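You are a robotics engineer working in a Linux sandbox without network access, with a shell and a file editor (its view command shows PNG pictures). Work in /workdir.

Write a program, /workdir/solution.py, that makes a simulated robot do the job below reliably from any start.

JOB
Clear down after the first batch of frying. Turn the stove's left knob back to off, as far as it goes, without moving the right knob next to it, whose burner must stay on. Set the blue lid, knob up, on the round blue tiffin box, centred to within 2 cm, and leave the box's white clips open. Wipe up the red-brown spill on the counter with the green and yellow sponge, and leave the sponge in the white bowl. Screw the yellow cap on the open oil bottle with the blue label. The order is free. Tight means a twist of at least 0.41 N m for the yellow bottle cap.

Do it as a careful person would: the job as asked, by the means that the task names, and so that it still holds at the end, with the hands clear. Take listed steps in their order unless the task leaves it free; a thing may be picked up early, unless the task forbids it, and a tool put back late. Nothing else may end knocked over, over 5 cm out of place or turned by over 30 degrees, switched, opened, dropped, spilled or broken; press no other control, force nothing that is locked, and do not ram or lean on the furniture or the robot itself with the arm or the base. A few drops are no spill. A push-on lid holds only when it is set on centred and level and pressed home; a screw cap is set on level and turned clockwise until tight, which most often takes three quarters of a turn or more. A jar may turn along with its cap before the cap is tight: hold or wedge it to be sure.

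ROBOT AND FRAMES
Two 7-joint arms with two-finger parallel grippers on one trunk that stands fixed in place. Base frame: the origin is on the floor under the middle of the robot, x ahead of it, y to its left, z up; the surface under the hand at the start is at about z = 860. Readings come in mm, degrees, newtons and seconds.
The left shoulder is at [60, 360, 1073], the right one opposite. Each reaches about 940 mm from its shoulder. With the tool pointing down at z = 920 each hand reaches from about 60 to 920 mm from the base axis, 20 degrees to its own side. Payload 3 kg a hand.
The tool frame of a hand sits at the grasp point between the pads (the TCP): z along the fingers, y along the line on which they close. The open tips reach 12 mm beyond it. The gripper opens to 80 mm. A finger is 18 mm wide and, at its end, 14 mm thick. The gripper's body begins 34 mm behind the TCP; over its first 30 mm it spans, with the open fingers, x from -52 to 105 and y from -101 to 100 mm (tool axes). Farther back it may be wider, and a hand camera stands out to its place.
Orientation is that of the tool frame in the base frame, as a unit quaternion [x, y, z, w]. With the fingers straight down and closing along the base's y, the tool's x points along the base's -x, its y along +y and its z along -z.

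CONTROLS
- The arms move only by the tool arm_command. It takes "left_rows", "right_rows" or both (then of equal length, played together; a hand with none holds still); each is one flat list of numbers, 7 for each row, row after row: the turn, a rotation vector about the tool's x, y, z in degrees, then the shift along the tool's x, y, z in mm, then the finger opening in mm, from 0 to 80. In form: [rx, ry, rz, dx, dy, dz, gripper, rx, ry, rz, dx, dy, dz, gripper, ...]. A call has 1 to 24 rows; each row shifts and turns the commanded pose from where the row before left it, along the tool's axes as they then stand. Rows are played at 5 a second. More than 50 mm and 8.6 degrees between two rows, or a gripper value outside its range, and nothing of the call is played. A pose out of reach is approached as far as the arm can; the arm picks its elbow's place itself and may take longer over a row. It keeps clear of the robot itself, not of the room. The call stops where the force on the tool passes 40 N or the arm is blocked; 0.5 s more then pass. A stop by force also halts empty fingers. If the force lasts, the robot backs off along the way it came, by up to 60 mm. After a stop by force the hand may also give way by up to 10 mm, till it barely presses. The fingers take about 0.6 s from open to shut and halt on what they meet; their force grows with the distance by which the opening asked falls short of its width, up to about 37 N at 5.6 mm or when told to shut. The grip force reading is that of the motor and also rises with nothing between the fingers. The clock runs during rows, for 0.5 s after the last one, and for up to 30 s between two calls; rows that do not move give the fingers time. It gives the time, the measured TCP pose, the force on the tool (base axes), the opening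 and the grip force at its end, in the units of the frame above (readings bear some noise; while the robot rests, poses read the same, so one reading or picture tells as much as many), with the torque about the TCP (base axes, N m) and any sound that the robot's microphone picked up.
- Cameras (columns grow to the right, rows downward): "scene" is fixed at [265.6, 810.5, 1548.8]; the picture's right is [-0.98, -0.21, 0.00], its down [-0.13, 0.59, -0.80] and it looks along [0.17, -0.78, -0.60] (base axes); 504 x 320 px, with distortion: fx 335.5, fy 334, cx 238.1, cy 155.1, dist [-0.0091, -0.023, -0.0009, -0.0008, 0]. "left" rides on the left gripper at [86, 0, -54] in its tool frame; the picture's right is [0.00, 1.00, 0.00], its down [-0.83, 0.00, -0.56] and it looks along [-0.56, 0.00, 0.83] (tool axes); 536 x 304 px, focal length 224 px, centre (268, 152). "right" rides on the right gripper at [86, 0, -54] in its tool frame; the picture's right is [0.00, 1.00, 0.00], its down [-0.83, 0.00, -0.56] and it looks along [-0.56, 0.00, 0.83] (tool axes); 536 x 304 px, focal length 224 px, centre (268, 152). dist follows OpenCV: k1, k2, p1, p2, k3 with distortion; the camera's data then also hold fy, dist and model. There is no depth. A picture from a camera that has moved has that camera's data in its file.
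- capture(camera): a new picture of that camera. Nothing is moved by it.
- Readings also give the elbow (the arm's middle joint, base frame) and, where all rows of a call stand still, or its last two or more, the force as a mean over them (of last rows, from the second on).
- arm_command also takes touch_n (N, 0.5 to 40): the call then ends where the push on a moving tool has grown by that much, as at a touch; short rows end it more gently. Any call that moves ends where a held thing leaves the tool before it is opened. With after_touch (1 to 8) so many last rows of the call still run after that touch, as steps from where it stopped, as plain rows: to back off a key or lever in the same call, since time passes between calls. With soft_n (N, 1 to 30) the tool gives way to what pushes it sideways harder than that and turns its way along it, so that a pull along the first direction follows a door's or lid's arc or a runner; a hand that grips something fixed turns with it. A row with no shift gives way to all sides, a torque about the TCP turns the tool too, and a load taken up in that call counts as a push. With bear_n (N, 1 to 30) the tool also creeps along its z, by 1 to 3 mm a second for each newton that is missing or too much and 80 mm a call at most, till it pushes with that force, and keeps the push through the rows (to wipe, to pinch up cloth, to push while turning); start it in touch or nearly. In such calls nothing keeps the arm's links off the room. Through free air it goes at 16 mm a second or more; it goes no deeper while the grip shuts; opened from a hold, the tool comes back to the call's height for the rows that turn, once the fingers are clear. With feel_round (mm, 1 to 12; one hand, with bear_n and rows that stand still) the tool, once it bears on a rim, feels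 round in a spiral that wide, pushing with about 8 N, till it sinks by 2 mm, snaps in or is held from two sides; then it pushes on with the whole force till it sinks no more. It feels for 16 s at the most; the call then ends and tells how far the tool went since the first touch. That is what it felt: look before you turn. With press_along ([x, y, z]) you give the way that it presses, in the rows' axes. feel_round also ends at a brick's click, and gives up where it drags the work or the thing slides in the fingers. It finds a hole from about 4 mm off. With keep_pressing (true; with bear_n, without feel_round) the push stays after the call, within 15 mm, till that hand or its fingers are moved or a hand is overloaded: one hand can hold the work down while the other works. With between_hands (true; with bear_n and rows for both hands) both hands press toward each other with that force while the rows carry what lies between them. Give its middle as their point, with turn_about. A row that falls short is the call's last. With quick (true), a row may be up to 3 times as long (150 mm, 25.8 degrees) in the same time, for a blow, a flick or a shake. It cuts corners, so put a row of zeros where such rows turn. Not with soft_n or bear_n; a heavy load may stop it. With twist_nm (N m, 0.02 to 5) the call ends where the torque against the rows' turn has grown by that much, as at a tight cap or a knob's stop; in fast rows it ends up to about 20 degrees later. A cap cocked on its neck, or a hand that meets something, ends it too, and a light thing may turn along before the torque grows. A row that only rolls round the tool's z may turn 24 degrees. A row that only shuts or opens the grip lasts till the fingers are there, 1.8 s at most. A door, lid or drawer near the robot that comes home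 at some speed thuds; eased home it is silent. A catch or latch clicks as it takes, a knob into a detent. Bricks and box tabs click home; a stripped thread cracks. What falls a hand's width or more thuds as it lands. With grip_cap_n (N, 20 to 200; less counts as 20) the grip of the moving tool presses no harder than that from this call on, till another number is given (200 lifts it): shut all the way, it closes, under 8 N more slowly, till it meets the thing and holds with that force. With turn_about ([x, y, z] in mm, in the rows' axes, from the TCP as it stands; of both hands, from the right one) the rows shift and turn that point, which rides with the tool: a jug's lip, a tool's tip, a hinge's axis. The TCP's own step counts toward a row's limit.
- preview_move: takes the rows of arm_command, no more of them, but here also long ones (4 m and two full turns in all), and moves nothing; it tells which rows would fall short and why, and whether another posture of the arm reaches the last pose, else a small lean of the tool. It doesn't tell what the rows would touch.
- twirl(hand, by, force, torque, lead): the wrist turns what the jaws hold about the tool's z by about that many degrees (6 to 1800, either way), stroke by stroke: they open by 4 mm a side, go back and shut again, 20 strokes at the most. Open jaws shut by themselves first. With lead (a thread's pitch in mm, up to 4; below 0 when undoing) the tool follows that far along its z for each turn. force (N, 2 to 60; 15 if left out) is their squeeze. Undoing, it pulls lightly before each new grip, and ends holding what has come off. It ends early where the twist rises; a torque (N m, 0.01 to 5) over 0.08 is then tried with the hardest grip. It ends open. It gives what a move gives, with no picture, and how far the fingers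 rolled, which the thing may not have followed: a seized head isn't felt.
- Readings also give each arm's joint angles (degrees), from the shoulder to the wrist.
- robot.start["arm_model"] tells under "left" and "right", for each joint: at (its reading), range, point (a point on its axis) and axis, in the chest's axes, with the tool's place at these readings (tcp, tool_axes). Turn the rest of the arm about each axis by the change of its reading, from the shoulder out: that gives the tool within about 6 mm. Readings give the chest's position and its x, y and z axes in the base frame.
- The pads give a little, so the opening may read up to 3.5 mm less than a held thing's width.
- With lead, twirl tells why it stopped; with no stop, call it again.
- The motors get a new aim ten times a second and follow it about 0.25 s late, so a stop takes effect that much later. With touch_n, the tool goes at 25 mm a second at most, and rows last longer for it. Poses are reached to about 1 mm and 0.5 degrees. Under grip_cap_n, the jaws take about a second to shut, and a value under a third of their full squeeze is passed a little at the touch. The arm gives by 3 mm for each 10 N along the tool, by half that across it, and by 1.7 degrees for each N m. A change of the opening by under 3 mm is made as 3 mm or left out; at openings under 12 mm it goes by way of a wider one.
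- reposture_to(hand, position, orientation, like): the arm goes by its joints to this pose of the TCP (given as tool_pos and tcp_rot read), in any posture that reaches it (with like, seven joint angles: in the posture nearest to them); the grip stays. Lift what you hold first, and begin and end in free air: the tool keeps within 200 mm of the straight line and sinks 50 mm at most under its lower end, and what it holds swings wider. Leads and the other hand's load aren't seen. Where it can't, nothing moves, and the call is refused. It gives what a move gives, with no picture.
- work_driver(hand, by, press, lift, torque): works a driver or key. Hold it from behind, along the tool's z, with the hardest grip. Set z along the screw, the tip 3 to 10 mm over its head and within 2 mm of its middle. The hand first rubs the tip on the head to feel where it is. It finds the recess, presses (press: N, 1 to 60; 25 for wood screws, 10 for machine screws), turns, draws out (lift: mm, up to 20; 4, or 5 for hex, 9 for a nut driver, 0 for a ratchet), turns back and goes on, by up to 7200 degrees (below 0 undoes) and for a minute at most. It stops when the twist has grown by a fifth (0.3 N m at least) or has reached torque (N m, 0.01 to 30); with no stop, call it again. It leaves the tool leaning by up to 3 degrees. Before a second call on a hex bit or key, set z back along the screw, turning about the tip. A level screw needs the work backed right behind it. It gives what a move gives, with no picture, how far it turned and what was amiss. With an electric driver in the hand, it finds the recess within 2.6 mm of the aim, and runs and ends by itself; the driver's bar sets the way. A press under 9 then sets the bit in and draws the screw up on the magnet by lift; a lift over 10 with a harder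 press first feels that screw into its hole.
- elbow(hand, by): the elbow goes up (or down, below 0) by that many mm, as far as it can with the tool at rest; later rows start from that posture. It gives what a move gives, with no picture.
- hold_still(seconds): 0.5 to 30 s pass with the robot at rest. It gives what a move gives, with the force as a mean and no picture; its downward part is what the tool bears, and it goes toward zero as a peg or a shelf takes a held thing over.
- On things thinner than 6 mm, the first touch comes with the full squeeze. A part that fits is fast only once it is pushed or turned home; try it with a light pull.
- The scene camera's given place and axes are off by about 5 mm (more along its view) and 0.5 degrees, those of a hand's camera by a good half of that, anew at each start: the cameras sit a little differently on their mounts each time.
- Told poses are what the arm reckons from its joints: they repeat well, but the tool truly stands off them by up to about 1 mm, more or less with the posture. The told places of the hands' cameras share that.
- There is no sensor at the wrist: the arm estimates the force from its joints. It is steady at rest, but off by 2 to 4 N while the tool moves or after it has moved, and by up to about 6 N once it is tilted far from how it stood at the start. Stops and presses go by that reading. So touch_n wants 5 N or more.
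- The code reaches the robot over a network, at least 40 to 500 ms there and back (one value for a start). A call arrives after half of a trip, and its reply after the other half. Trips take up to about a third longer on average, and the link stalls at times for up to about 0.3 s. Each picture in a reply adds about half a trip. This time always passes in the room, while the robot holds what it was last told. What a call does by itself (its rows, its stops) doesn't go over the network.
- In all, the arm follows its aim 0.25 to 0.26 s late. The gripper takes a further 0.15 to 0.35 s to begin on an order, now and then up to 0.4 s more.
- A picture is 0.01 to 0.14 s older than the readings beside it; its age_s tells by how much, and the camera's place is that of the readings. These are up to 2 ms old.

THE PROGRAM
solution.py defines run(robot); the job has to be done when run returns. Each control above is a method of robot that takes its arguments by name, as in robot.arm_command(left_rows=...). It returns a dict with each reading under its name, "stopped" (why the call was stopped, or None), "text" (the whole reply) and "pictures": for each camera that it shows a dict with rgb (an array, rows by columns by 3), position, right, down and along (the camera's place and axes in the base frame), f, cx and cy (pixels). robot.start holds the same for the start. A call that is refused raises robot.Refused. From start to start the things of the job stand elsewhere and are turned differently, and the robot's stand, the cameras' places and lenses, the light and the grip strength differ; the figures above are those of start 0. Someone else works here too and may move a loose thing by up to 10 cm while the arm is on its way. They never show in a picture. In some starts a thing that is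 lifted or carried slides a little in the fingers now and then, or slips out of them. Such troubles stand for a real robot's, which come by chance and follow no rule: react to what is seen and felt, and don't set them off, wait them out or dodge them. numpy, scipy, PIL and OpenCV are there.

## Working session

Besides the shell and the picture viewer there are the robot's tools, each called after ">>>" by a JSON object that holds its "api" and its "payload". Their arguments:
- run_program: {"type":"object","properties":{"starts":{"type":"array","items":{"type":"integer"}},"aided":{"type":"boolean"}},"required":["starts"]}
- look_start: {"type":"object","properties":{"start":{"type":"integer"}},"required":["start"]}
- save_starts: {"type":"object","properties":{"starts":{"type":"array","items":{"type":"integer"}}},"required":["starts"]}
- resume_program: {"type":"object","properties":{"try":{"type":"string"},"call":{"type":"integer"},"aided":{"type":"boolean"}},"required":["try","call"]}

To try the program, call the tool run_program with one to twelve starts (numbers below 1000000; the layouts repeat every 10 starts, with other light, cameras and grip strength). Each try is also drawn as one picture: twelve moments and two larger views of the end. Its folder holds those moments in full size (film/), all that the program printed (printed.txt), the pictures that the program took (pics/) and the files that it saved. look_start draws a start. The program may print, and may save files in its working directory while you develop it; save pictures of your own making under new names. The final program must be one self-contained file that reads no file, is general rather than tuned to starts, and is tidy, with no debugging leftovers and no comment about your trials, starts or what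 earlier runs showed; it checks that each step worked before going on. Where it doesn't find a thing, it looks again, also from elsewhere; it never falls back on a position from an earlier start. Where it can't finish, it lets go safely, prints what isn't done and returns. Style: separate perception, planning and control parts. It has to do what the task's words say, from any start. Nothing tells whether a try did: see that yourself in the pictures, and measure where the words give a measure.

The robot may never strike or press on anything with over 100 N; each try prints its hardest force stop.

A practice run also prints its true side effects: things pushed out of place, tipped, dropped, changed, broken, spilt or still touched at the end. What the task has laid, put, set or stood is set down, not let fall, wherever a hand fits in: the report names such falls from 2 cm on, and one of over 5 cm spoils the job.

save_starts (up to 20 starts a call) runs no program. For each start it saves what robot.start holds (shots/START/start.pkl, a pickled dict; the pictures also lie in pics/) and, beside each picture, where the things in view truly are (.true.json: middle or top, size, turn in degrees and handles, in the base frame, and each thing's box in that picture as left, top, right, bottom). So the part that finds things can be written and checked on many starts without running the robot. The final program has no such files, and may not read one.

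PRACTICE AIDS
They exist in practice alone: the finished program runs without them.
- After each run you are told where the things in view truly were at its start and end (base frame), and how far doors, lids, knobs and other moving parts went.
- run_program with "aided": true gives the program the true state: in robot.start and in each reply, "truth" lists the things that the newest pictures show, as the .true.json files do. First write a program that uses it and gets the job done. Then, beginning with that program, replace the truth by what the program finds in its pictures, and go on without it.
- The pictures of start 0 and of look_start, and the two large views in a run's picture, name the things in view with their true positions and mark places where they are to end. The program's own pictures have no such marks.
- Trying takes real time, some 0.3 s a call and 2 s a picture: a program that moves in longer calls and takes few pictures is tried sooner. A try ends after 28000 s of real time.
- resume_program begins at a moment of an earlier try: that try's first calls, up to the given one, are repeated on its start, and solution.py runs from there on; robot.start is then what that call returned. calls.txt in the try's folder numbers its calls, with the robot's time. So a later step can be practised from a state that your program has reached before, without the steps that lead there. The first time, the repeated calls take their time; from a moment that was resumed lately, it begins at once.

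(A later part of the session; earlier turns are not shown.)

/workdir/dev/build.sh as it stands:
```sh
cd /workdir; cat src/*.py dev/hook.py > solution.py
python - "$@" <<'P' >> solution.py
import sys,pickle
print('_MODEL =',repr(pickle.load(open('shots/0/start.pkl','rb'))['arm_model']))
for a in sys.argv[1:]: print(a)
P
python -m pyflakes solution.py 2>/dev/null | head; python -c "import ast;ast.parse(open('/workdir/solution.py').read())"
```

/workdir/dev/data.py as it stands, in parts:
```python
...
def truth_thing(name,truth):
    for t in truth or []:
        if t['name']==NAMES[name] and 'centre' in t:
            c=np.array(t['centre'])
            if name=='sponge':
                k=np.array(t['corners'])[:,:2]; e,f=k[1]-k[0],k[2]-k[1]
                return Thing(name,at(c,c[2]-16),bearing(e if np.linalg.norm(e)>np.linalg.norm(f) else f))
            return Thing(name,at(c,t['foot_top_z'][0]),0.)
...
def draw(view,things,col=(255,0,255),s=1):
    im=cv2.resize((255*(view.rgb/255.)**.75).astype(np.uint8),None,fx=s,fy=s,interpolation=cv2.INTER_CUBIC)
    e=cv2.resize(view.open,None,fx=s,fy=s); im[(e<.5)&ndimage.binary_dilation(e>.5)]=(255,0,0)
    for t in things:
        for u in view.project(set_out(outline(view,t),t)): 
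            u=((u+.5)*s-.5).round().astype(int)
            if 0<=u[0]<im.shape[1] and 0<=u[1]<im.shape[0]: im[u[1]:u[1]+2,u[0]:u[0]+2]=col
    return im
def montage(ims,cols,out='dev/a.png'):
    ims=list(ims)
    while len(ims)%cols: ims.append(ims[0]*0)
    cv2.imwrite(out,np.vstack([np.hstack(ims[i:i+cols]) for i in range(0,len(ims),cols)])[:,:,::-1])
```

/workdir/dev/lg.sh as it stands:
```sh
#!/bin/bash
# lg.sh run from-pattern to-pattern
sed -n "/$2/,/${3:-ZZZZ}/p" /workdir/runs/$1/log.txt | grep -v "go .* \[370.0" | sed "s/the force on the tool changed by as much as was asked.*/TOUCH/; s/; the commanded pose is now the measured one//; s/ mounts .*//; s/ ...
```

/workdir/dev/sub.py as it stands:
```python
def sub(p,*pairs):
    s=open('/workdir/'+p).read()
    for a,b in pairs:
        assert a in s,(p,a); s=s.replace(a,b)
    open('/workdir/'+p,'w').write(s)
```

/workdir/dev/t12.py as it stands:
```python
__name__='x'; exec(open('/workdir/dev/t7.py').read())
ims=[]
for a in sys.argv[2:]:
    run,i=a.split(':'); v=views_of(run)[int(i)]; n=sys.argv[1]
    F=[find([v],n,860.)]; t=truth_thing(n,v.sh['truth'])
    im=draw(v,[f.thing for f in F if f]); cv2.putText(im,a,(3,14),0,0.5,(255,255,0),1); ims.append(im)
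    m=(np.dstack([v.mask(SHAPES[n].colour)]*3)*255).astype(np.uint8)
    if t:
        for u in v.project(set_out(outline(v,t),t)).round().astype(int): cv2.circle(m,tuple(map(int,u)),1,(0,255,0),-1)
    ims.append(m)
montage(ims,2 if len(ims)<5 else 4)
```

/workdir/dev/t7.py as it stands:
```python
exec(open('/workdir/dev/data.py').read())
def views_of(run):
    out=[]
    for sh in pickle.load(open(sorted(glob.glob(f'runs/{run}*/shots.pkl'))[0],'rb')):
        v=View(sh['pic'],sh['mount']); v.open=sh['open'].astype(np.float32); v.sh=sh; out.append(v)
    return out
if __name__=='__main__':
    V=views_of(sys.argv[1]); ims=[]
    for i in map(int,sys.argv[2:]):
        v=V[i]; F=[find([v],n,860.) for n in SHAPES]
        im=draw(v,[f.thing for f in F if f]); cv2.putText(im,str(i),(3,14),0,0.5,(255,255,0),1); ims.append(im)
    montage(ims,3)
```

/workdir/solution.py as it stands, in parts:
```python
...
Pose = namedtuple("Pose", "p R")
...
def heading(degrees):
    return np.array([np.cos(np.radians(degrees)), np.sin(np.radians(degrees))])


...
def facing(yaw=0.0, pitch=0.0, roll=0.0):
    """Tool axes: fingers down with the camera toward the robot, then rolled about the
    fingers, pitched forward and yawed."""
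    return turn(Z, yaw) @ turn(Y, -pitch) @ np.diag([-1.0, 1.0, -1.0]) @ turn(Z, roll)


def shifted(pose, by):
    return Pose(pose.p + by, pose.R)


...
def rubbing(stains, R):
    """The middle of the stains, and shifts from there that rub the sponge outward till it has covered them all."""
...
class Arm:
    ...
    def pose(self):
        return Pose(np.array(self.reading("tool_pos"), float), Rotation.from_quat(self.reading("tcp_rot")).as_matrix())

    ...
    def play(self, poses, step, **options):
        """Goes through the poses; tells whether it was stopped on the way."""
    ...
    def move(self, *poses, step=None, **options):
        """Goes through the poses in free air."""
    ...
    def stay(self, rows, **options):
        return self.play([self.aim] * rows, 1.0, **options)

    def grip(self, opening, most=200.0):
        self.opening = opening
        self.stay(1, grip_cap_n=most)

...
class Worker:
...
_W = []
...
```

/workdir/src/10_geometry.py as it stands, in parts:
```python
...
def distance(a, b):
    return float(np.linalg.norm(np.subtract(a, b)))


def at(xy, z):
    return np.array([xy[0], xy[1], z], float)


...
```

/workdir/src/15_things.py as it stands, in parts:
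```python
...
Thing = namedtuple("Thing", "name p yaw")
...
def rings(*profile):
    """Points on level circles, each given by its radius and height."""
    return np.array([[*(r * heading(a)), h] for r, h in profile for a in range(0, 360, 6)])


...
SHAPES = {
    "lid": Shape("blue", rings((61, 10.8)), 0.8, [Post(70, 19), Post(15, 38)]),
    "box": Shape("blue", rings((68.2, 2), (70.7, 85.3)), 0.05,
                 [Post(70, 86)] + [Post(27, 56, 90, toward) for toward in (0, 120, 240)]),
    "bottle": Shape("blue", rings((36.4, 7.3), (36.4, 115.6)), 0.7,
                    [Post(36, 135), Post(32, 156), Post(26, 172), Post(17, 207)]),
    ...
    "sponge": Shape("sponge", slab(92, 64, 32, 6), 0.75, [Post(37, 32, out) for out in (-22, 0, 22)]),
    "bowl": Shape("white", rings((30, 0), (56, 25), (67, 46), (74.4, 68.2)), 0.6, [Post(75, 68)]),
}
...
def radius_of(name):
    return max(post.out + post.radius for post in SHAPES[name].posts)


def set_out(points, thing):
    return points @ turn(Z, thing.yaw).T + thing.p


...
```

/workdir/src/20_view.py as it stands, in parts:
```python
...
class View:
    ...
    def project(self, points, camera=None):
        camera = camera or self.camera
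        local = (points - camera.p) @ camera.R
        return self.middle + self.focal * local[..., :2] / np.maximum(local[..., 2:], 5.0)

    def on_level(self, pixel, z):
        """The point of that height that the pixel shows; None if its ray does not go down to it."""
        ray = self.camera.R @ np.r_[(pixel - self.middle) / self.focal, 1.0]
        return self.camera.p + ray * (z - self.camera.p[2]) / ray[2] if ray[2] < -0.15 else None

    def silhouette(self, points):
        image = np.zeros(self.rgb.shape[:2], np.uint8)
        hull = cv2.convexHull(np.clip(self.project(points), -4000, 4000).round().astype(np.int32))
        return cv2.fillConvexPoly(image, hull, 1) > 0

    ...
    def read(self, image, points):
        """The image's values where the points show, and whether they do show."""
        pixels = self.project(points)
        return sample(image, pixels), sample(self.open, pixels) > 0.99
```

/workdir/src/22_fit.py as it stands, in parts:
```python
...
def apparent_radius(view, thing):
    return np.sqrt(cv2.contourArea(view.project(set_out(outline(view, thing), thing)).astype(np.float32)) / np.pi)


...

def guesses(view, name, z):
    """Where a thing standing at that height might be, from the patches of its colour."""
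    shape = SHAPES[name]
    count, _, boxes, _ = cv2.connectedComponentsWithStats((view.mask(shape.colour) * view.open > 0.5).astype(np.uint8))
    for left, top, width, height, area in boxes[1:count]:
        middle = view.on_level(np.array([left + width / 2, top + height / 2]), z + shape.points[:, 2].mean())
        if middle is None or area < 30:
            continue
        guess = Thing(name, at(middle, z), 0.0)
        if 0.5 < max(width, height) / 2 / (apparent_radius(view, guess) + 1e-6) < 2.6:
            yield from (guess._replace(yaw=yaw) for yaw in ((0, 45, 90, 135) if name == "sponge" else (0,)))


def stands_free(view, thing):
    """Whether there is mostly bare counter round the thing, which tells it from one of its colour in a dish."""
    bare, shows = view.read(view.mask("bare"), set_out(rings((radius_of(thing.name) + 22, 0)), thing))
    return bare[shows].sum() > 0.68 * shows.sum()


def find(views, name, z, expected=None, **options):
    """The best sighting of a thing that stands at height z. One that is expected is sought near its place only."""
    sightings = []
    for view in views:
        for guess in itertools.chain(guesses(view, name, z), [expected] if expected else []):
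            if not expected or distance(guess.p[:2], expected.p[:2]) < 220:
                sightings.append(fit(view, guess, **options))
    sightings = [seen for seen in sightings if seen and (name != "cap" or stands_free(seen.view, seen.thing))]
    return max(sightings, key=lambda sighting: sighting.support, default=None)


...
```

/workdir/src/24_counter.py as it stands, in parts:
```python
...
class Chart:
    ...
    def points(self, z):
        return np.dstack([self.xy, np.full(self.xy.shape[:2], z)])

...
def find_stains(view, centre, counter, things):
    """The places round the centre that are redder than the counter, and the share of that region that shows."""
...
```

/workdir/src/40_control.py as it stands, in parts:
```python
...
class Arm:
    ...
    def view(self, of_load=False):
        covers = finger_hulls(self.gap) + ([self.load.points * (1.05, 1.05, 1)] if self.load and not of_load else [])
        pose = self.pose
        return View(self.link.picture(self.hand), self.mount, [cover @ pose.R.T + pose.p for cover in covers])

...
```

```bash
cd /workdir && cat > /tmp/e5.py <<'EOF'
exec(open('/workdir/dev/sub.py').read())
s=open('/workdir/src/22_fit.py').read()
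a=s.index("def guesses("); b=s.index("def find(")
s=s[:a]+'''def patches(view, colour):
    """The middle and radius of each patch of that colour, and of each round swelling in one."""
    mask = (view.mask(colour) * view.open > 0.5).astype(np.uint8)
    for left, top, width, height, area in cv2.connectedComponentsWithStats(mask)[2][1:]:
        if area > 30:
            yield np.array([left + width / 2, top + height / 2]), max(width, height) / 2
    depth = cv2.distanceTransform(mask, cv2.DIST_L2, 5)
    labels, count = ndimage.label((depth == ndimage.maximum_filter(depth, 25)) & (depth > 6))
    for row, column in ndimage.maximum_position(depth, labels, range(1, count + 1)):
        yield np.array([column, row], float), depth[row, column]


def guesses(view, name, z):
    """Where a thing standing at that height might be."""
    shape, places = SHAPES[name], []
    for pixel, radius in patches(view, shape.colour):
        middle = view.on_level(pixel, z + shape.points[:, 2].mean())
        if middle is None or any(distance(middle, place) < 8 for place in places):
            continue
        guess = Thing(name, at(middle, z), 0.0)
        if 0.5 < radius / (apparent_radius(view, guess) + 1e-6) < 2.6:
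            places.append(middle)
            yield from (guess._replace(yaw=yaw) for yaw in ((0, 45, 90, 135) if name == "sponge" else (0,)))


def is_credible(view, thing):
    """The cap stands on the bare counter, unlike a cup of spice; the bowl is evenly bright, unlike a steel dish."""
    if thing.name == "cap":
        bare, shows = view.read(view.mask("bare"), set_out(rings((radius_of("cap") + 22, 0)), thing))
        return bare[shows].sum() > 0.68 * shows.sum()
    if thing.name == "bowl":
        inside = view.silhouette(set_out(SHAPES["bowl"].points * (0.9, 0.9, 1), thing)) & (view.open > 0.5)
        dim, bright = np.percentile(view.rgb.max(-1)[inside], (15, 85)) if inside.any() else (0, 1)
        return dim > 0.62 * bright
    return True


'''+s[b:]
open('/workdir/src/22_fit.py','w').write(s)
sub('src/22_fit.py', ('''    sightings = [seen for seen in sightings if seen and (name != "cap" or stands_free(seen.view, seen.thing))]
''','''    sightings = [seen for seen in sightings
                 if seen and (expected or seen.support > 0.55) and is_credible(seen.view, seen.thing)]
'''))
sub('src/15_things.py', ("(74.4, 68.2)), 0.6,", "(74.4, 68.2)), 0.88,"))
EOF
python /tmp/e5.py
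cat > dev/t14.py <<'EOF'
# first-survey recognition over all runs
__name__='x'; exec(open('/workdir/dev/t7.py').read())
for run in sorted(sum((glob.glob(f'runs/{p}*') for p in sys.argv[1:]),[])):
    if not glob.glob(run+'/shots.pkl'): continue
    V=views_of(run[5:]); o=[]; t0=time.time()
    for n in SHAPES:
        tr=next((t for v in V[:20] if (t:=truth_thing(n,v.sh['truth']))),None)
        F=[find([v],n,860.) for v in V[:2]]
        o.append(n+' '+'/'.join('-' if not f else '%.2f'%f.support+('' if not tr or distance(f.thing.p,tr.p)<15 else '!BAD') for f in F))
    print(run[5:],' | '.join(o),'%.1fs'%(time.time()-t0))
EOF
python dev/t14.py 017 018 019 021;  W=170 dev/lg.sh 021_start2 "= wipe" "= leave" | grep -v "note \(lid\|bottle\|bowl\|cap\)" | sed -n 12,60p
```

```text
017_start3 lid 0.91/- | box 0.92/- | bottle 0.86/0.86 | cap 1.00/- | sponge 0.98/1.00 | bowl -/1.00 1.9s
018_start0 lid 1.00/- | box 0.88/0.88 | bottle 0.83/0.88 | cap 1.00/1.00 | sponge 0.98/0.99 | bowl -/1.00 2.9s
018_start1 lid 0.91/0.71!BAD | box 0.86/0.58 | bottle -/0.77 | cap 1.00/- | sponge 1.00/1.00 | bowl -/1.00 2.0s
018_start12 lid 0.91/0.67 | box 0.94/0.82 | bottle 0.89/0.89 | cap 1.00/- | sponge 0.99/0.99 | bowl -/1.00 4.1s
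018_start6 lid 1.00/- | box 0.93/- | bottle 0.91/0.85 | cap 1.00/- | sponge 1.00/0.99 | bowl -/1.00 2.7s
019_start1 lid 0.91/0.71!BAD | box 0.80/0.56 | bottle -/0.79 | cap 1.00/- | sponge 1.00/0.97 | bowl -/1.00 3.1s
019_start2 lid 0.97/0.56 | box 0.92/0.74 | bottle 0.93/0.85 | cap 1.00/- | sponge 1.00/0.85 | bowl -/1.00 3.7s
019_start4 lid 0.96/- | box 0.79/0.94 | bottle 0.64/0.89 | cap 1.00/1.00 | sponge 0.99/0.78 | bowl -/1.00 3.9s
019_start6 lid 1.00/- | box 0.93/- | bottle 0.91/0.84 | cap 1.00/- | sponge 1.00/0.98 | bowl -/1.00 4.3s
021_start1 lid 0.91/0.69!BAD | box 0.80/0.57 | bottle -/0.82 | cap 1.00/- | sponge 1.00/1.00 | bowl -/1.00 2.7s
021_start14 lid 1.00/- | box 0.77/0.94 | bottle 0.60/0.85 | cap 1.00/1.00 | sponge 1.00/0.96 | bowl -/1.00 2.8s
021_start2 lid 0.97/0.56 | box 0.92/0.74 | bottle 0.93/0.85 | cap 1.00/- | sponge 1.00/0.85 | bowl -/1.00 3.2s
021_start5 lid 1.00/- | box 0.93/0.65 | bottle -/0.86 | cap 1.00/- | sponge 0.94/1.00 | bowl -/0.82 2.8s
021_start7 lid 1.00/- | box 0.89/0.57 | bottle 0.91/0.86 | cap 1.00/- | sponge 0.98/1.00 | bowl -/0.95 2.9s
   note box [766.3,281.9,859.8] 27 err [4.3,-1.1,-0.2]
   note sponge [388,56.4,859.8] 62 err [1,-2.6,-0.2]
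   find_stains (1836,[501.7,78.4],0.97)
   find_stains (298,[484.8,104.4],0.23)
   go left merit 15 [388,56.4,884.8] yaw -118 tilt 0 [42,-19,0,131,0,68,-74]
66 t129 repos l n0  [388.4,56.9,1124.6] gap 35.4 0.0 F [-0,2,-2] q [42,-19,0,131,0,68,-75] 
67 shot 27 left
   note sponge [387.7,58.4,859.8] 63 err [0.7,-0.6,-0.2]
68 t132 l n7  [387.5,58.9,964.6] gap 80.0 0.1 F [-1,2,0] q [41,-8,1,145,0,42,-74] 
69 shot 28 left
   note sponge [387.6,58.2,859.8] 62 err [0.6,-0.8,-0.2]
70 t133 l n2  [386.9,58.6,916.3] gap 80.0 0.0 F [0,0,-1] q [41,-2,1,147,0,34,-74] 
71 t134 l n1  [387.8,58.3,916.8] gap 80.0 0.2 F [-0,1,-1] q [41,-2,1,147,0,34,-74] 
72 shot 29 left
   note sponge [387,58.4,859.8] 62 err [-0,-0.6,-0.2]
73 t136 l n1  [387.9,58.1,916.8] gap 80.0 0.2 F [0,0,-1] q [41,-2,1,147,0,34,-74] 
74 t137 l n1  [386.4,58.3,916.6] gap 80.0 0.2 F [0,-0,-0] q [41,-2,1,147,0,35,-75] 
75 t140 l n8 {'touch_n': 10} [386,58.4,884.9] gap 80.0 0.0 F [-0,0,-1] q [41,2,1,147,0,30,-75] 
76 t143 l n1 {'grip_cap_n': 25} [386.9,58.1,886.2] gap 29.1 12.3 F [-1,1,3] q [40,2,1,147,0,30,-75] 
77 t144 l n4  [387,58.4,929.7] gap 30.1 10.2 F [-2,2,-2] q [40,-4,2,146,0,37,-75] 
78 shot 30 right
   go left merit 13 [478.1,86.8,886.2] yaw -75 tilt 0 [30,7,2,131,0,40,-41]
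79 t150 l n16  [500.1,75.4,931] gap 30.1 10.6 F [-3,2,1] q [33,7,0,131,0,41,-42] 
80 t152 l n3  [500.4,74.8,895] gap 30.1 10.5 F [-2,1,-0] q [33,11,0,132,0,36,-42] 
81 t153 l n1  [500.1,76,896.3] gap 30.1 9.8 F [-2,2,-1] q [32,11,0,132,0,36,-42] 
82 t155 l n5 {'touch_n': 10} [500.9,76.5,885.8] gap 29.6 11.8 F [-1,2,2] q [32,12,0,132,0,34,-42] 
83 t158 l n9 {'bear_n': 6.0} [496.6,86.2,881.9] gap 29.7 11.9 F [-2,-0,6] q [32,12,0,134,0,33,-43] 
84 t161 l n12 {'bear_n': 6.0} [496,93,881.6] gap 29.7 11.8 F [-4,-2,7] q [31,11,0,135,0,33,-43] 
85 t165 l n16 {'bear_n': 6.0} [494.9,92.9,881.4] gap 29.7 12.5 F [-4,-1,4] q [30,11,0,135,0,33,-43] 
86 t169 l n17 {'bear_n': 6.0} [501,77.3,880.5] gap 29.7 12.5 F [-6,3,8] q [30,13,1,132,0,34,-41] 
87 t171 l n5  [501.4,76,928.2] gap 29.3 10.7 F [-0,1,-2] q [30,8,2,131,0,40,-41] 
88 t174 l n10  [508,53.2,1139.8] gap 30.1 10.1 F [-1,1,-2] q [30,-3,3,112,0,70,-41] 
89 shot 31 left
   find_stains (33,[514.3,-13.3],0.98)
90 shot 32 right
TROUBLE the left hand has no clear way there
91 t177 r n1 {'grip_cap_n': 200.0} [370.2,-309.8,1290.6] gap 80.0 0.0 F [-1,2,-0] q [7,-32,0,115,1,108,7] 
   go left merit 20 [603,42.8,883.5] yaw -75 tilt 0 [26,23,3,109,-2,47,-43]
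92 t182 l n14  [603.3,41.2,924.3] gap 30.1 10.9 F [-1,2,-2] q [29,23,1,108,0,47,-44] 
93 t183 l n2  [602.8,41.5,897.8] gap 30.1 9.9 F [-3,0,-0] q [29,26,1,109,0,44,-44] 
94 t184 l n1  [602.8,42.4,897.6] gap 30.1 10.3 F [-2,-0,0] q [29,26,1,109,0,44,-44] 
95 t187 l n16 {'touch_n': 6.0} [603.9,42.6,888.2] gap 30.5 11.4 F [-1,1,4] q [29,27,1,109,0,43,-44] stopped in row 10 (left hand): TOUCH
96 t189 l n1 {'grip_cap_n': 200.0} [603.6,42.7,887.8] gap 71.9 0.1 F [-0,1,2] q [29,27,1,109,0,43,-44] 
97 t191 l n5  [603.1,43.3,947.4] gap 71.9 0.0 F [-1,2,-1] q [28,21,1,108,0,49,-44] 
98 t193 l n5  [603.1,43.9,1123.9] gap 71.9 0.1 F [-1,0,-2] q [27,12,2,94,0,72,-44] 
99 t195 repos l n0  [369.8,309.9,1289.8] gap 71.9 0.1 F [-3,2,-1] q [7,-32,0,116,2,108,8] 
===== wipe up the spill after call 99
100 shot 33 left
101 shot 34 right
```

```bash
cd /workdir && cat > dev/t15.py <<'EOF'
__name__='x'; exec(open('/workdir/dev/t7.py').read())
ims=[]
for a in sys.argv[1:]:
    run,i,x,y=a.split(':'); v=views_of(run)[int(i)]
    things=[t for n in SHAPES if (t:=truth_thing(n,v.sh['truth'])) and n!='sponge']
    st,sh=find_stains(v,np.array([float(x),float(y)]),860.,things)
    im=draw(v,[],s=2); raw=im.copy()
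    for u in v.project(np.c_[st,np.full(len(st),860.)]): cv2.circle(im,tuple(map(int,2*u+.5)),1,(0,255,255),-1)
    c=(2*v.project(np.array([float(x),float(y),860.]))).astype(int); P=lambda m:np.pad(m,((200,200),(200,200),(0,0)))[c[1]:c[1]+400,c[0]:c[0]+400]
    ims+=[P(raw),P(im)]; print(a,len(st),sh)
montage(ims,4)
EOF
grep -h -B1 find_stains runs/021_start{2,1,14,5,7}/log.txt | grep -v "^--" | grep -v note | cut -c1-70 | grep -A1 shot | grep -v "^--" | paste - - ; python dev/t15.py 021_start2:31:502:78 019_start2:33:502:78 018_start6:29:502:82; cp dev/a.png dev/b.png; python dev/t12.py lid 021_start1:1
```

```text
89 shot 31 left	   find_stains (33, [514.3, -13.3], 0.98)
85 shot 31 right	   find_stains (156, [441.8, 53.3], 0.96)
97 shot 33 right	   find_stains (33, [444.8, 62.8], 0.96)
109 shot 35 right	   find_stains (31, [451.4, 65.7], 0.96)
121 shot 37 right	   find_stains (0, '', 0.96)
84 shot 30 left	   find_stains (4, [493.0, 28.8], 0.97)
181 shot 71 left	   find_stains (0, '', 1.0)
92 shot 34 left	   find_stains (84, [452.8, 94.9], 1.0)
104 shot 36 left	   find_stains (13, [449.3, 97.4], 1.0)
116 shot 38 left	   find_stains (0, '', 1.0)
021_start2:31:502:78 32 0.9805168986083499
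019_start2:33:502:78 45 0.9831013916500994
018_start6:29:502:82 73 0.9930417495029821
```

View /workdir/dev/b.png

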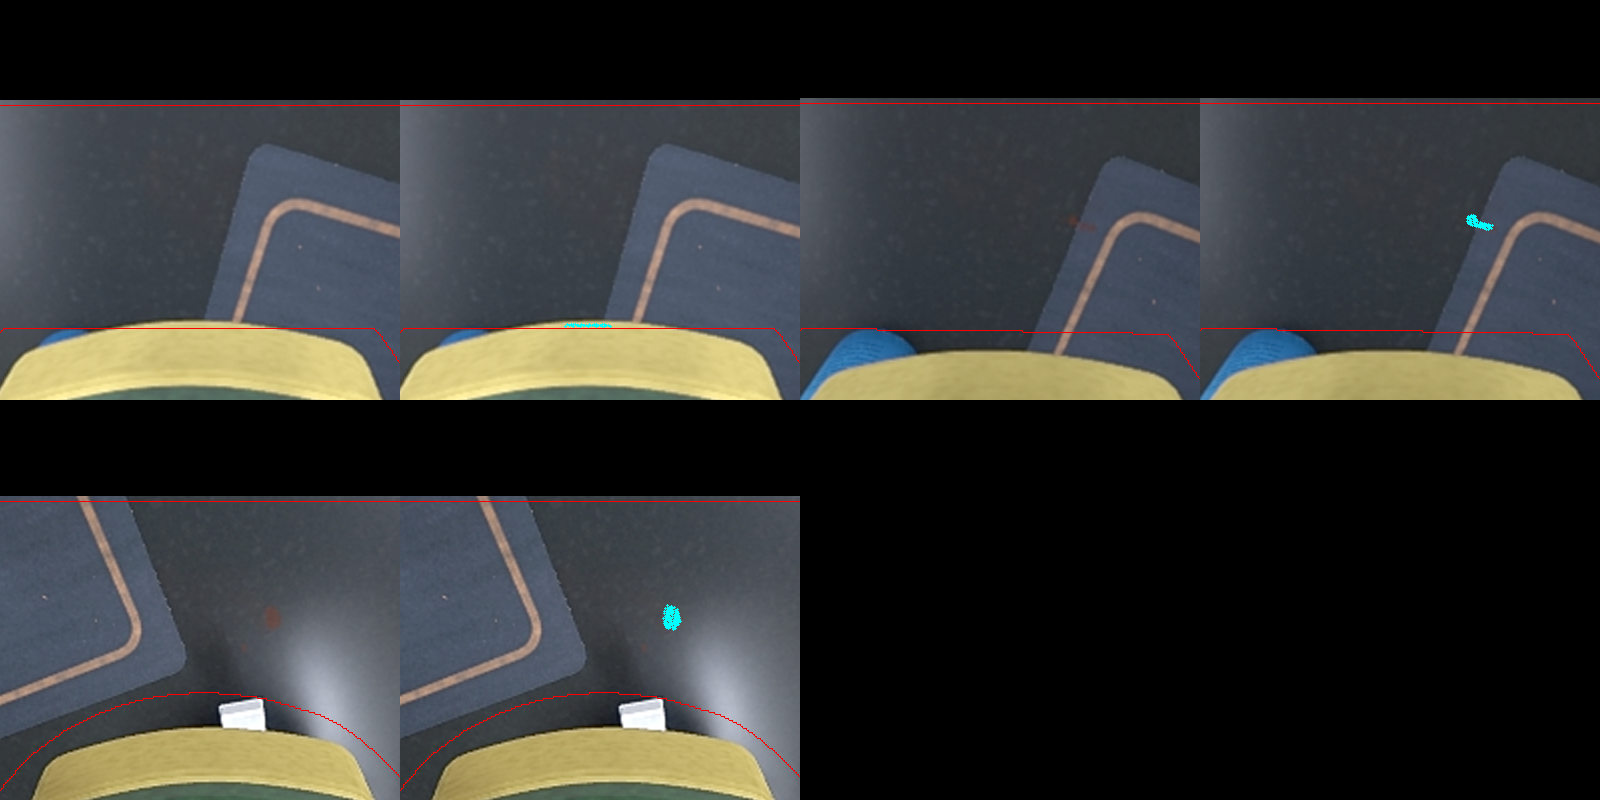

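View /workdir/dev/a.png

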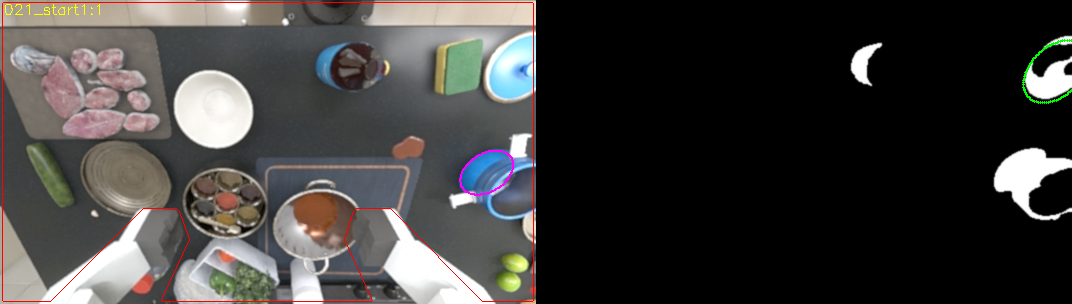

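```bash
cd /workdir && python dev/t15.py 021_start1:31:500:29 021_start1:33:500:29 021_start1:35:500:29 021_start7:34:500:79 021_start7:36:500:79 021_start7:30:500:79;  W=120 dev/lg.sh 021_start1 "= wipe" "= leave" | grep "bear\|go \|stains\|touch"
```

```text
021_start1:31:500:29 160 0.9556660039761431
021_start1:33:500:29 35 0.9556660039761431
021_start1:35:500:29 33 0.9556660039761431
021_start7:34:500:79 82 1.0
021_start7:36:500:79 13 1.0
021_start7:30:500:79 1738 1.0
   find_stains (1899,[500.8,29.4],1.0)
   find_stains (1853,[498.5,30.6],1.0)
   go right merit 11 [318.9,76.7,885.3] yaw 13 tilt 0 [59,-9,0,120,0,68,46]
72 t122 r n8 {'touch_n': 10} [317,75.7,885.2] gap 80.0 0.1 F [1,-3,2] q [55,10,3,136,-1,33,48] 
   go right merit 25 [518.3,11.5,886.3] yaw 90 tilt 0 [37,16,4,118,-1,44,-47]
78 t134 r n6 {'touch_n': 10} [499.6,28.2,885.6] gap 29.9 11.7 F [0,-0,5] q [39,21,2,119,-1,39,-47] 
79 t137 r n9 {'bear_n': 6.0} [499.2,16.9,884.2] gap 29.9 11.9 F [1,2,5] q [38,20,2,121,-1,38,-48] 
80 t140 r n12 {'bear_n': 6.0} [499.7,9.5,883.3] gap 29.9 11.4 F [3,0,5] q [36,19,3,122,-2,38,-48] 
81 t144 r n16 {'bear_n': 6.0} [499.7,9.5,882.8] gap 29.9 11.2 F [4,1,4] q [35,19,4,122,-2,37,-48] 
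82 t148 r n17 {'bear_n': 6.0} [498.8,27.3,883.7] gap 29.9 11.7 F [2,-2,5] q [36,21,5,119,-3,39,-46] 
   find_stains (156,[441.8,53.3],0.96)
   go right merit 28 [457.8,37.7,886.3] yaw 90 tilt 0 [38,13,8,123,-2,43,-40]
90 t161 r n5 {'touch_n': 10} [441.5,54.7,885.6] gap 29.9 12.0 F [1,-1,7] q [40,18,7,124,-3,37,-39] 
91 t164 r n9 {'bear_n': 6.0} [442.1,42.2,884.4] gap 29.9 11.4 F [2,1,2] q [39,17,7,126,-3,36,-40] 
92 t166 r n10 {'bear_n': 6.0} [441.4,36.8,882.9] gap 29.9 11.6 F [2,3,6] q [38,16,8,127,-3,36,-41] 
93 t170 r n16 {'bear_n': 6.0} [441.8,35.1,883.1] gap 29.9 12.0 F [3,0,5] q [37,16,8,127,-4,36,-40] 
94 t174 r n16 {'bear_n': 6.0} [440.8,53.5,882.8] gap 29.9 12.1 F [3,-3,6] q [37,18,9,124,-5,36,-38] 
   find_stains (33,[444.8,62.8],0.96)
   go right merit 28 [461.5,46.7,885.8] yaw 90 tilt 0 [37,14,10,121,-3,43,-39]
102 t188 r n5 {'touch_n': 10} [445.4,63.2,885.7] gap 29.9 10.9 F [0,-1,4] q [37,19,9,122,-5,38,-38] 
103 t191 r n9 {'bear_n': 6.0} [445.5,51.4,884.1] gap 29.9 11.4 F [-0,2,4] q [36,18,10,124,-4,36,-39] 
104 t193 r n10 {'bear_n': 6.0} [444.6,45.3,883.3] gap 29.9 11.9 F [2,-0,6] q [36,18,10,125,-5,36,-39] 
105 t197 r n16 {'bear_n': 6.0} [445.5,44.3,883.3] gap 29.9 11.6 F [1,0,6] q [35,18,10,125,-5,36,-39] 
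106 t201 r n16 {'bear_n': 6.0} [445.4,62.7,883.1] gap 29.9 11.3 F [2,-1,5] q [35,20,11,122,-6,38,-38] 
   find_stains (31,[451.4,65.7],0.96)
   go right merit 28 [468.3,49.7,885.8] yaw 90 tilt 0 [34,15,12,120,-5,44,-39]
114 t215 r n5 {'touch_n': 10} [451.7,66.7,885.6] gap 29.9 11.0 F [-1,1,6] q [36,20,11,121,-6,38,-38] 
115 t217 r n9 {'bear_n': 6.0} [452.4,54.1,883.7] gap 29.9 11.8 F [2,2,5] q [34,19,11,122,-6,37,-39] 
116 t220 r n10 {'bear_n': 6.0} [452,48.1,883.2] gap 29.9 11.8 F [2,-1,5] q [34,19,12,124,-6,37,-39] 
117 t224 r n16 {'bear_n': 6.0} [452.5,47.4,882.7] gap 29.9 11.2 F [4,0,7] q [33,19,12,123,-6,37,-39] 
118 t228 r n16 {'bear_n': 6.0} [451.1,65.6,883.3] gap 29.9 11.6 F [2,-1,4] q [34,21,13,121,-7,38,-37] 
   find_stains (0,'',0.96)
```

View /workdir/dev/a.png

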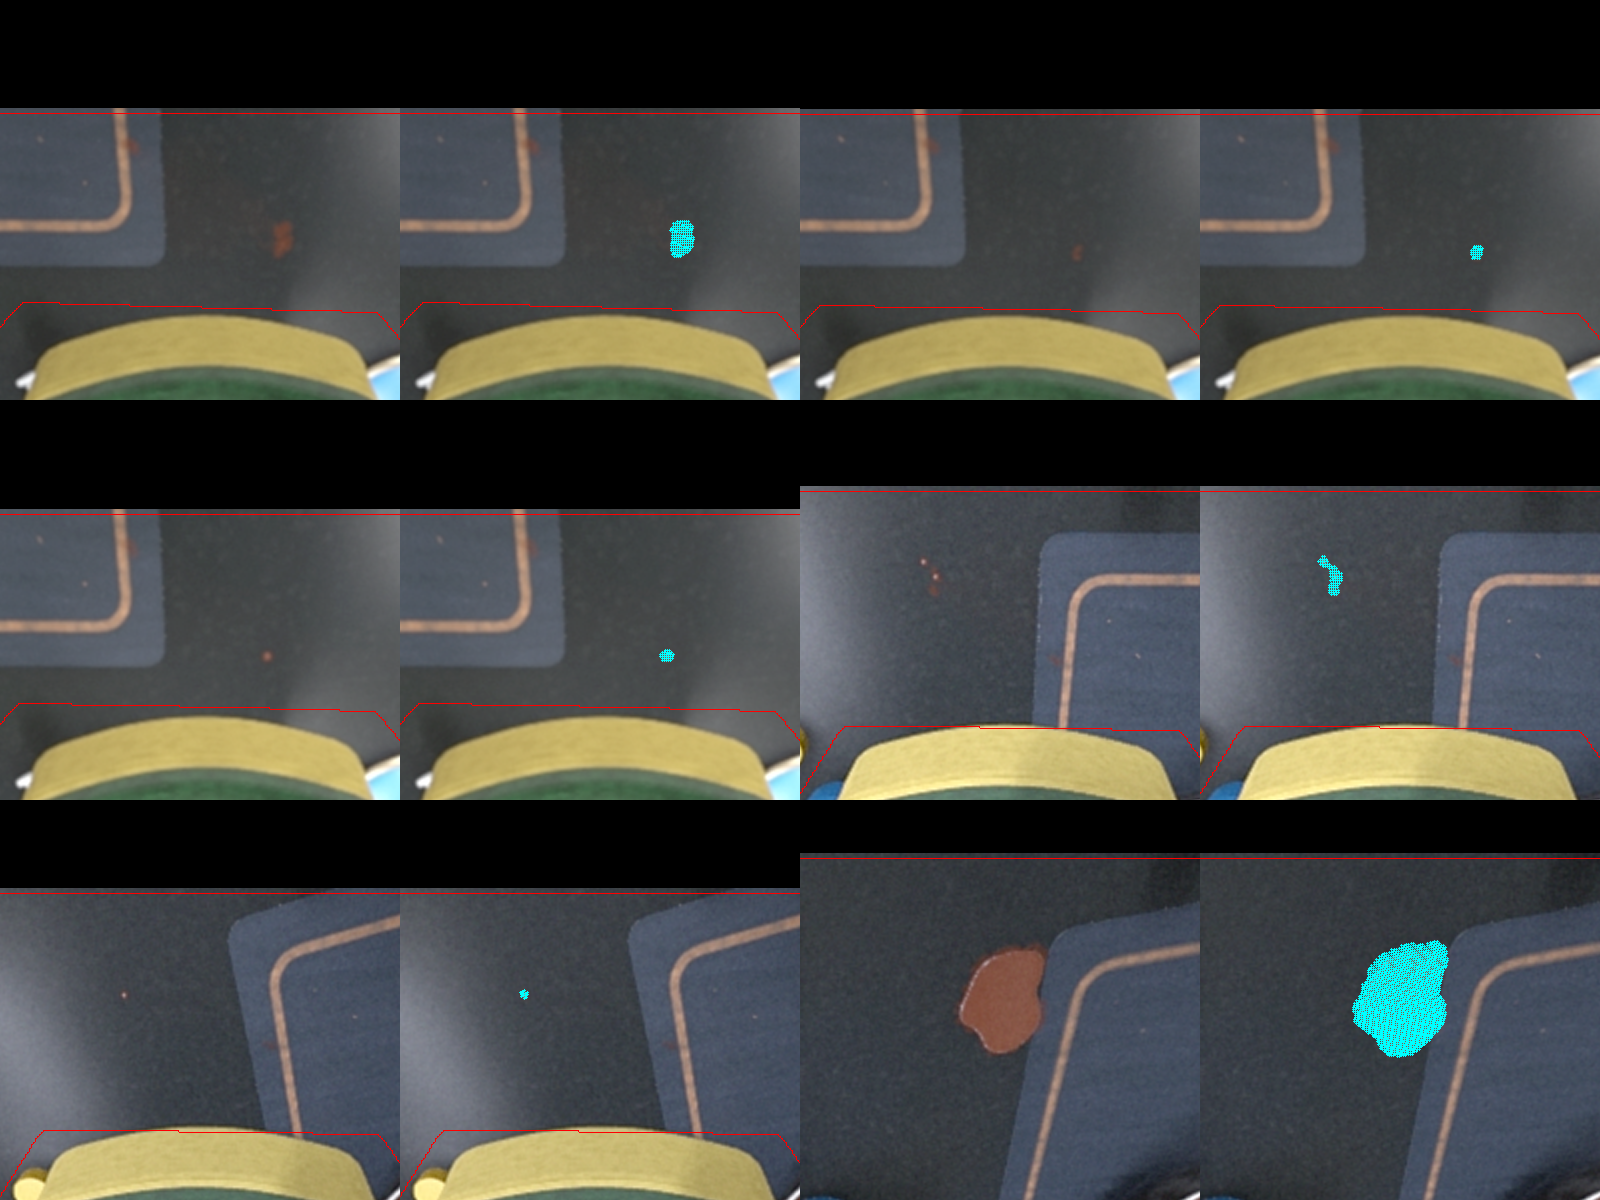

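```bash
cd /workdir && grep -m1 "= wipe" runs/021_start1/log.txt; cat > dev/wipetest.sh <<'EOF'
bash dev/build.sh; cat >> solution.py <<EOF2
def run(robot):
    robot.start['arm_model'] = _MODEL
    w = Worker(robot); _W[:] = [w]; arm = w.arms[1]; arm.mount = np.array($1)
    DZ, SHUT, BEAR, DABS, SOAK = $2
    arm.move(shifted(arm.aim, DZ*Z)); arm.grip(SHUT, 25); z0 = arm.pose.p[2]
    arm.play([shifted(arm.aim, 45*Z)], 12)
    R = facing(90); middle = Pose(np.array([499.6, 28.2, z0]), R)
    arm.play([shifted(middle, 45*Z)], 25)
    st = np.array([heading(a)*(27,38) for a in range(0,360,30)]); zs = []
    def look():
        arm.play([Pose(at(middle.p, 1140), R), Pose(at(middle.p - 25*R[:,0], 1140), R)], 40); arm.view(); arm.play([shifted(middle, 20*Z)], 40)
    for d in DABS:
        p = shifted(middle, d[0]*R[:,0] + d[1]*R[:,1])
        arm.play([shifted(p, 10*Z), shifted(p, -2*Z)], 6); arm.stay(SOAK, bear_n=BEAR); zs.append(arm.pose.p[2])
        if len(DABS) > 1: arm.play([shifted(p, 10*Z)], 10)
    if len(DABS) > 1: look(); arm.play([shifted(middle, -3*Z)], 6)
    for lap in np.array_split(rubbing(st, R)[1], 4):
        arm.play([Pose(at(middle.p + s, arm.aim.p[2]), R) for s in lap], 12, bear_n=BEAR); zs.append(arm.pose.p[2])
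    look(); print(z0, zs)
    pickle.dump(_shots, open('shots.pkl', 'wb'))
EOF2
EOF
M=$(grep -m1 "= wipe" runs/021_start1/log.txt | sed 's/.*\], \(\[.*\]\)\] counter.*/\1/'); echo $M; bash dev/wipetest.sh "$M" "-1, 32, 6, [(0,0),(0,18),(0,-18)], 8"
```

```text
===== wipe up the spill after call 57 mounts [[-3.68, -0.25, 2.19, 0.05, -0.1, -0.03], [0.39, 4.29, 2.48, -0.12, 0.0, 0.1]] counter 860.3
[0.39, 4.29, 2.48, -0.12, 0.0, 0.1]
```

>>> {"api": "resume_program", "payload": {"try": "runs/021_start1", "call": 72, "aided": true}}

```text
start 1: the program ran to its end; ended at 169 s after 24 calls; force stops 0; side effects: sponge is still touched; picture: runs/022_start1/film.png
truly, at the start (base frame, mm): left stove knob middle [934.0, 55.0, 906.0], turned to 90.0 degrees (shut 0.0, open 170.0); tiffin lid middle [320.0, 211.0, 879.0], turned 171.0 degrees; blue tiffin box middle [570.0, 243.0, 903.0], turned 57.0 degrees; sponge middle [318.0, 76.0, 876.0]; blue oil bottle middle [314.0, -173.0, 961.0], turned 41.0 degrees; right stove knob middle [934.0, -35.0, 906.0], turned to 90.0 degrees (shut 0.0, open 170.0); front tiffin clip middle [615.0, 154.0, 906.0], turned to 100.0 degrees (shut 0.0, open 100.0); back tiffin clip middle [471.0, 235.0, 906.0], turned to 100.0 degrees (shut 0.0, open 100.0); side tiffin clip middle [619.0, 330.0, 906.0], turned to 100.0 degrees (shut 0.0, open 100.0); mustard cup middle [602.0, -351.0, 885.0], turned -90.0 degrees; cumin cup middle [563.0, -399.0, 885.0], turned -90.0 degrees; kadai pan middle [674.0, -190.0, 908.0], turned -90.0 degrees; cereal bowl middle [396.0, -414.0, 894.0], turned 163.0 degrees; coriander cup middle [663.0, -361.0, 885.0], turned -90.0 degrees; chilli cup middle [624.0, -409.0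, 885.0], turned -90.0 degrees; spice spoon middle [687.0, -431.0, 907.0], turned -110.0 degrees
truly, at the end (base frame, mm): left stove knob middle [934.0, 55.0, 906.0], turned to -0.0 degrees (shut 0.0, open 170.0); tiffin lid middle [320.0, 211.0, 879.0], turned 171.0 degrees; blue tiffin box middle [570.0, 243.0, 903.0], turned 57.0 degrees; sponge middle [498.0, 30.0, 892.0]; blue oil bottle middle [314.0, -173.0, 961.0], turned 41.0 degrees; right stove knob middle [934.0, -35.0, 906.0], turned to 90.0 degrees (shut 0.0, open 170.0); front tiffin clip middle [615.0, 154.0, 906.0], turned to 100.0 degrees (shut 0.0, open 100.0); back tiffin clip middle [471.0, 235.0, 906.0], turned to 100.0 degrees (shut 0.0, open 100.0); yellow bottle cap middle [320.0, -80.0, 868.0], turned -90.0 degrees; kadai pan middle [675.0, -190.0, 908.0], turned -90.0 degrees; blue work mat middle [735.0, -133.0, 861.0], turned -90.0 degrees; side tiffin clip middle [619.0, 330.0, 906.0], turned to 100.0 degrees (shut 0.0, open 100.0); bag of flour middle [461.0, 134.0, 568.0], turned -90.0 degrees; mustard cup middle [602.0, -351.0, 885.0], turned -90.0 degrees; coriander cup middle [663.0, -361.0, 885.0], turned -90.0 degrees; white salt jar middle [880.0, -206.0, 917.0], turned -90.0 degrees
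truly, parts that move: left stove knob turns from 0 (shut) to 170 (open) degrees: 90 at the start, -0 to 90 on the way, -0 at the end; right stove knob turns from 0 (shut) to 170 (open) degrees: 90 at the start, 90 to 90 on the way, 90 at the end; front tiffin clip turns from 0 (shut) to 100 (open) degrees: 100 at the start, 100 to 100 on the way, 100 at the end; back tiffin clip turns from 0 (shut) to 100 (open) degrees: 100 at the start, 100 to 100 on the way, 100 at the end; side tiffin clip turns from 0 (shut) to 100 (open) degrees: 100 at the start, 100 to 100 on the way, 100 at the end
885.4 [np.float64(883.3), np.float64(883.3), np.float64(883.5), np.float64(881.8), np.float64(881.8), np.float64(881.5), np.float64(880.2)]
```

```bash
cd /workdir && cp runs/022_start1/shots.pkl /tmp/s.pkl; python dev/t15.py 022_start1:0:500:29 022_start1:1:500:29
```

```text
022_start1:0:500:29 365 0.9644135188866799
022_start1:1:500:29 0 0.9644135188866799
```

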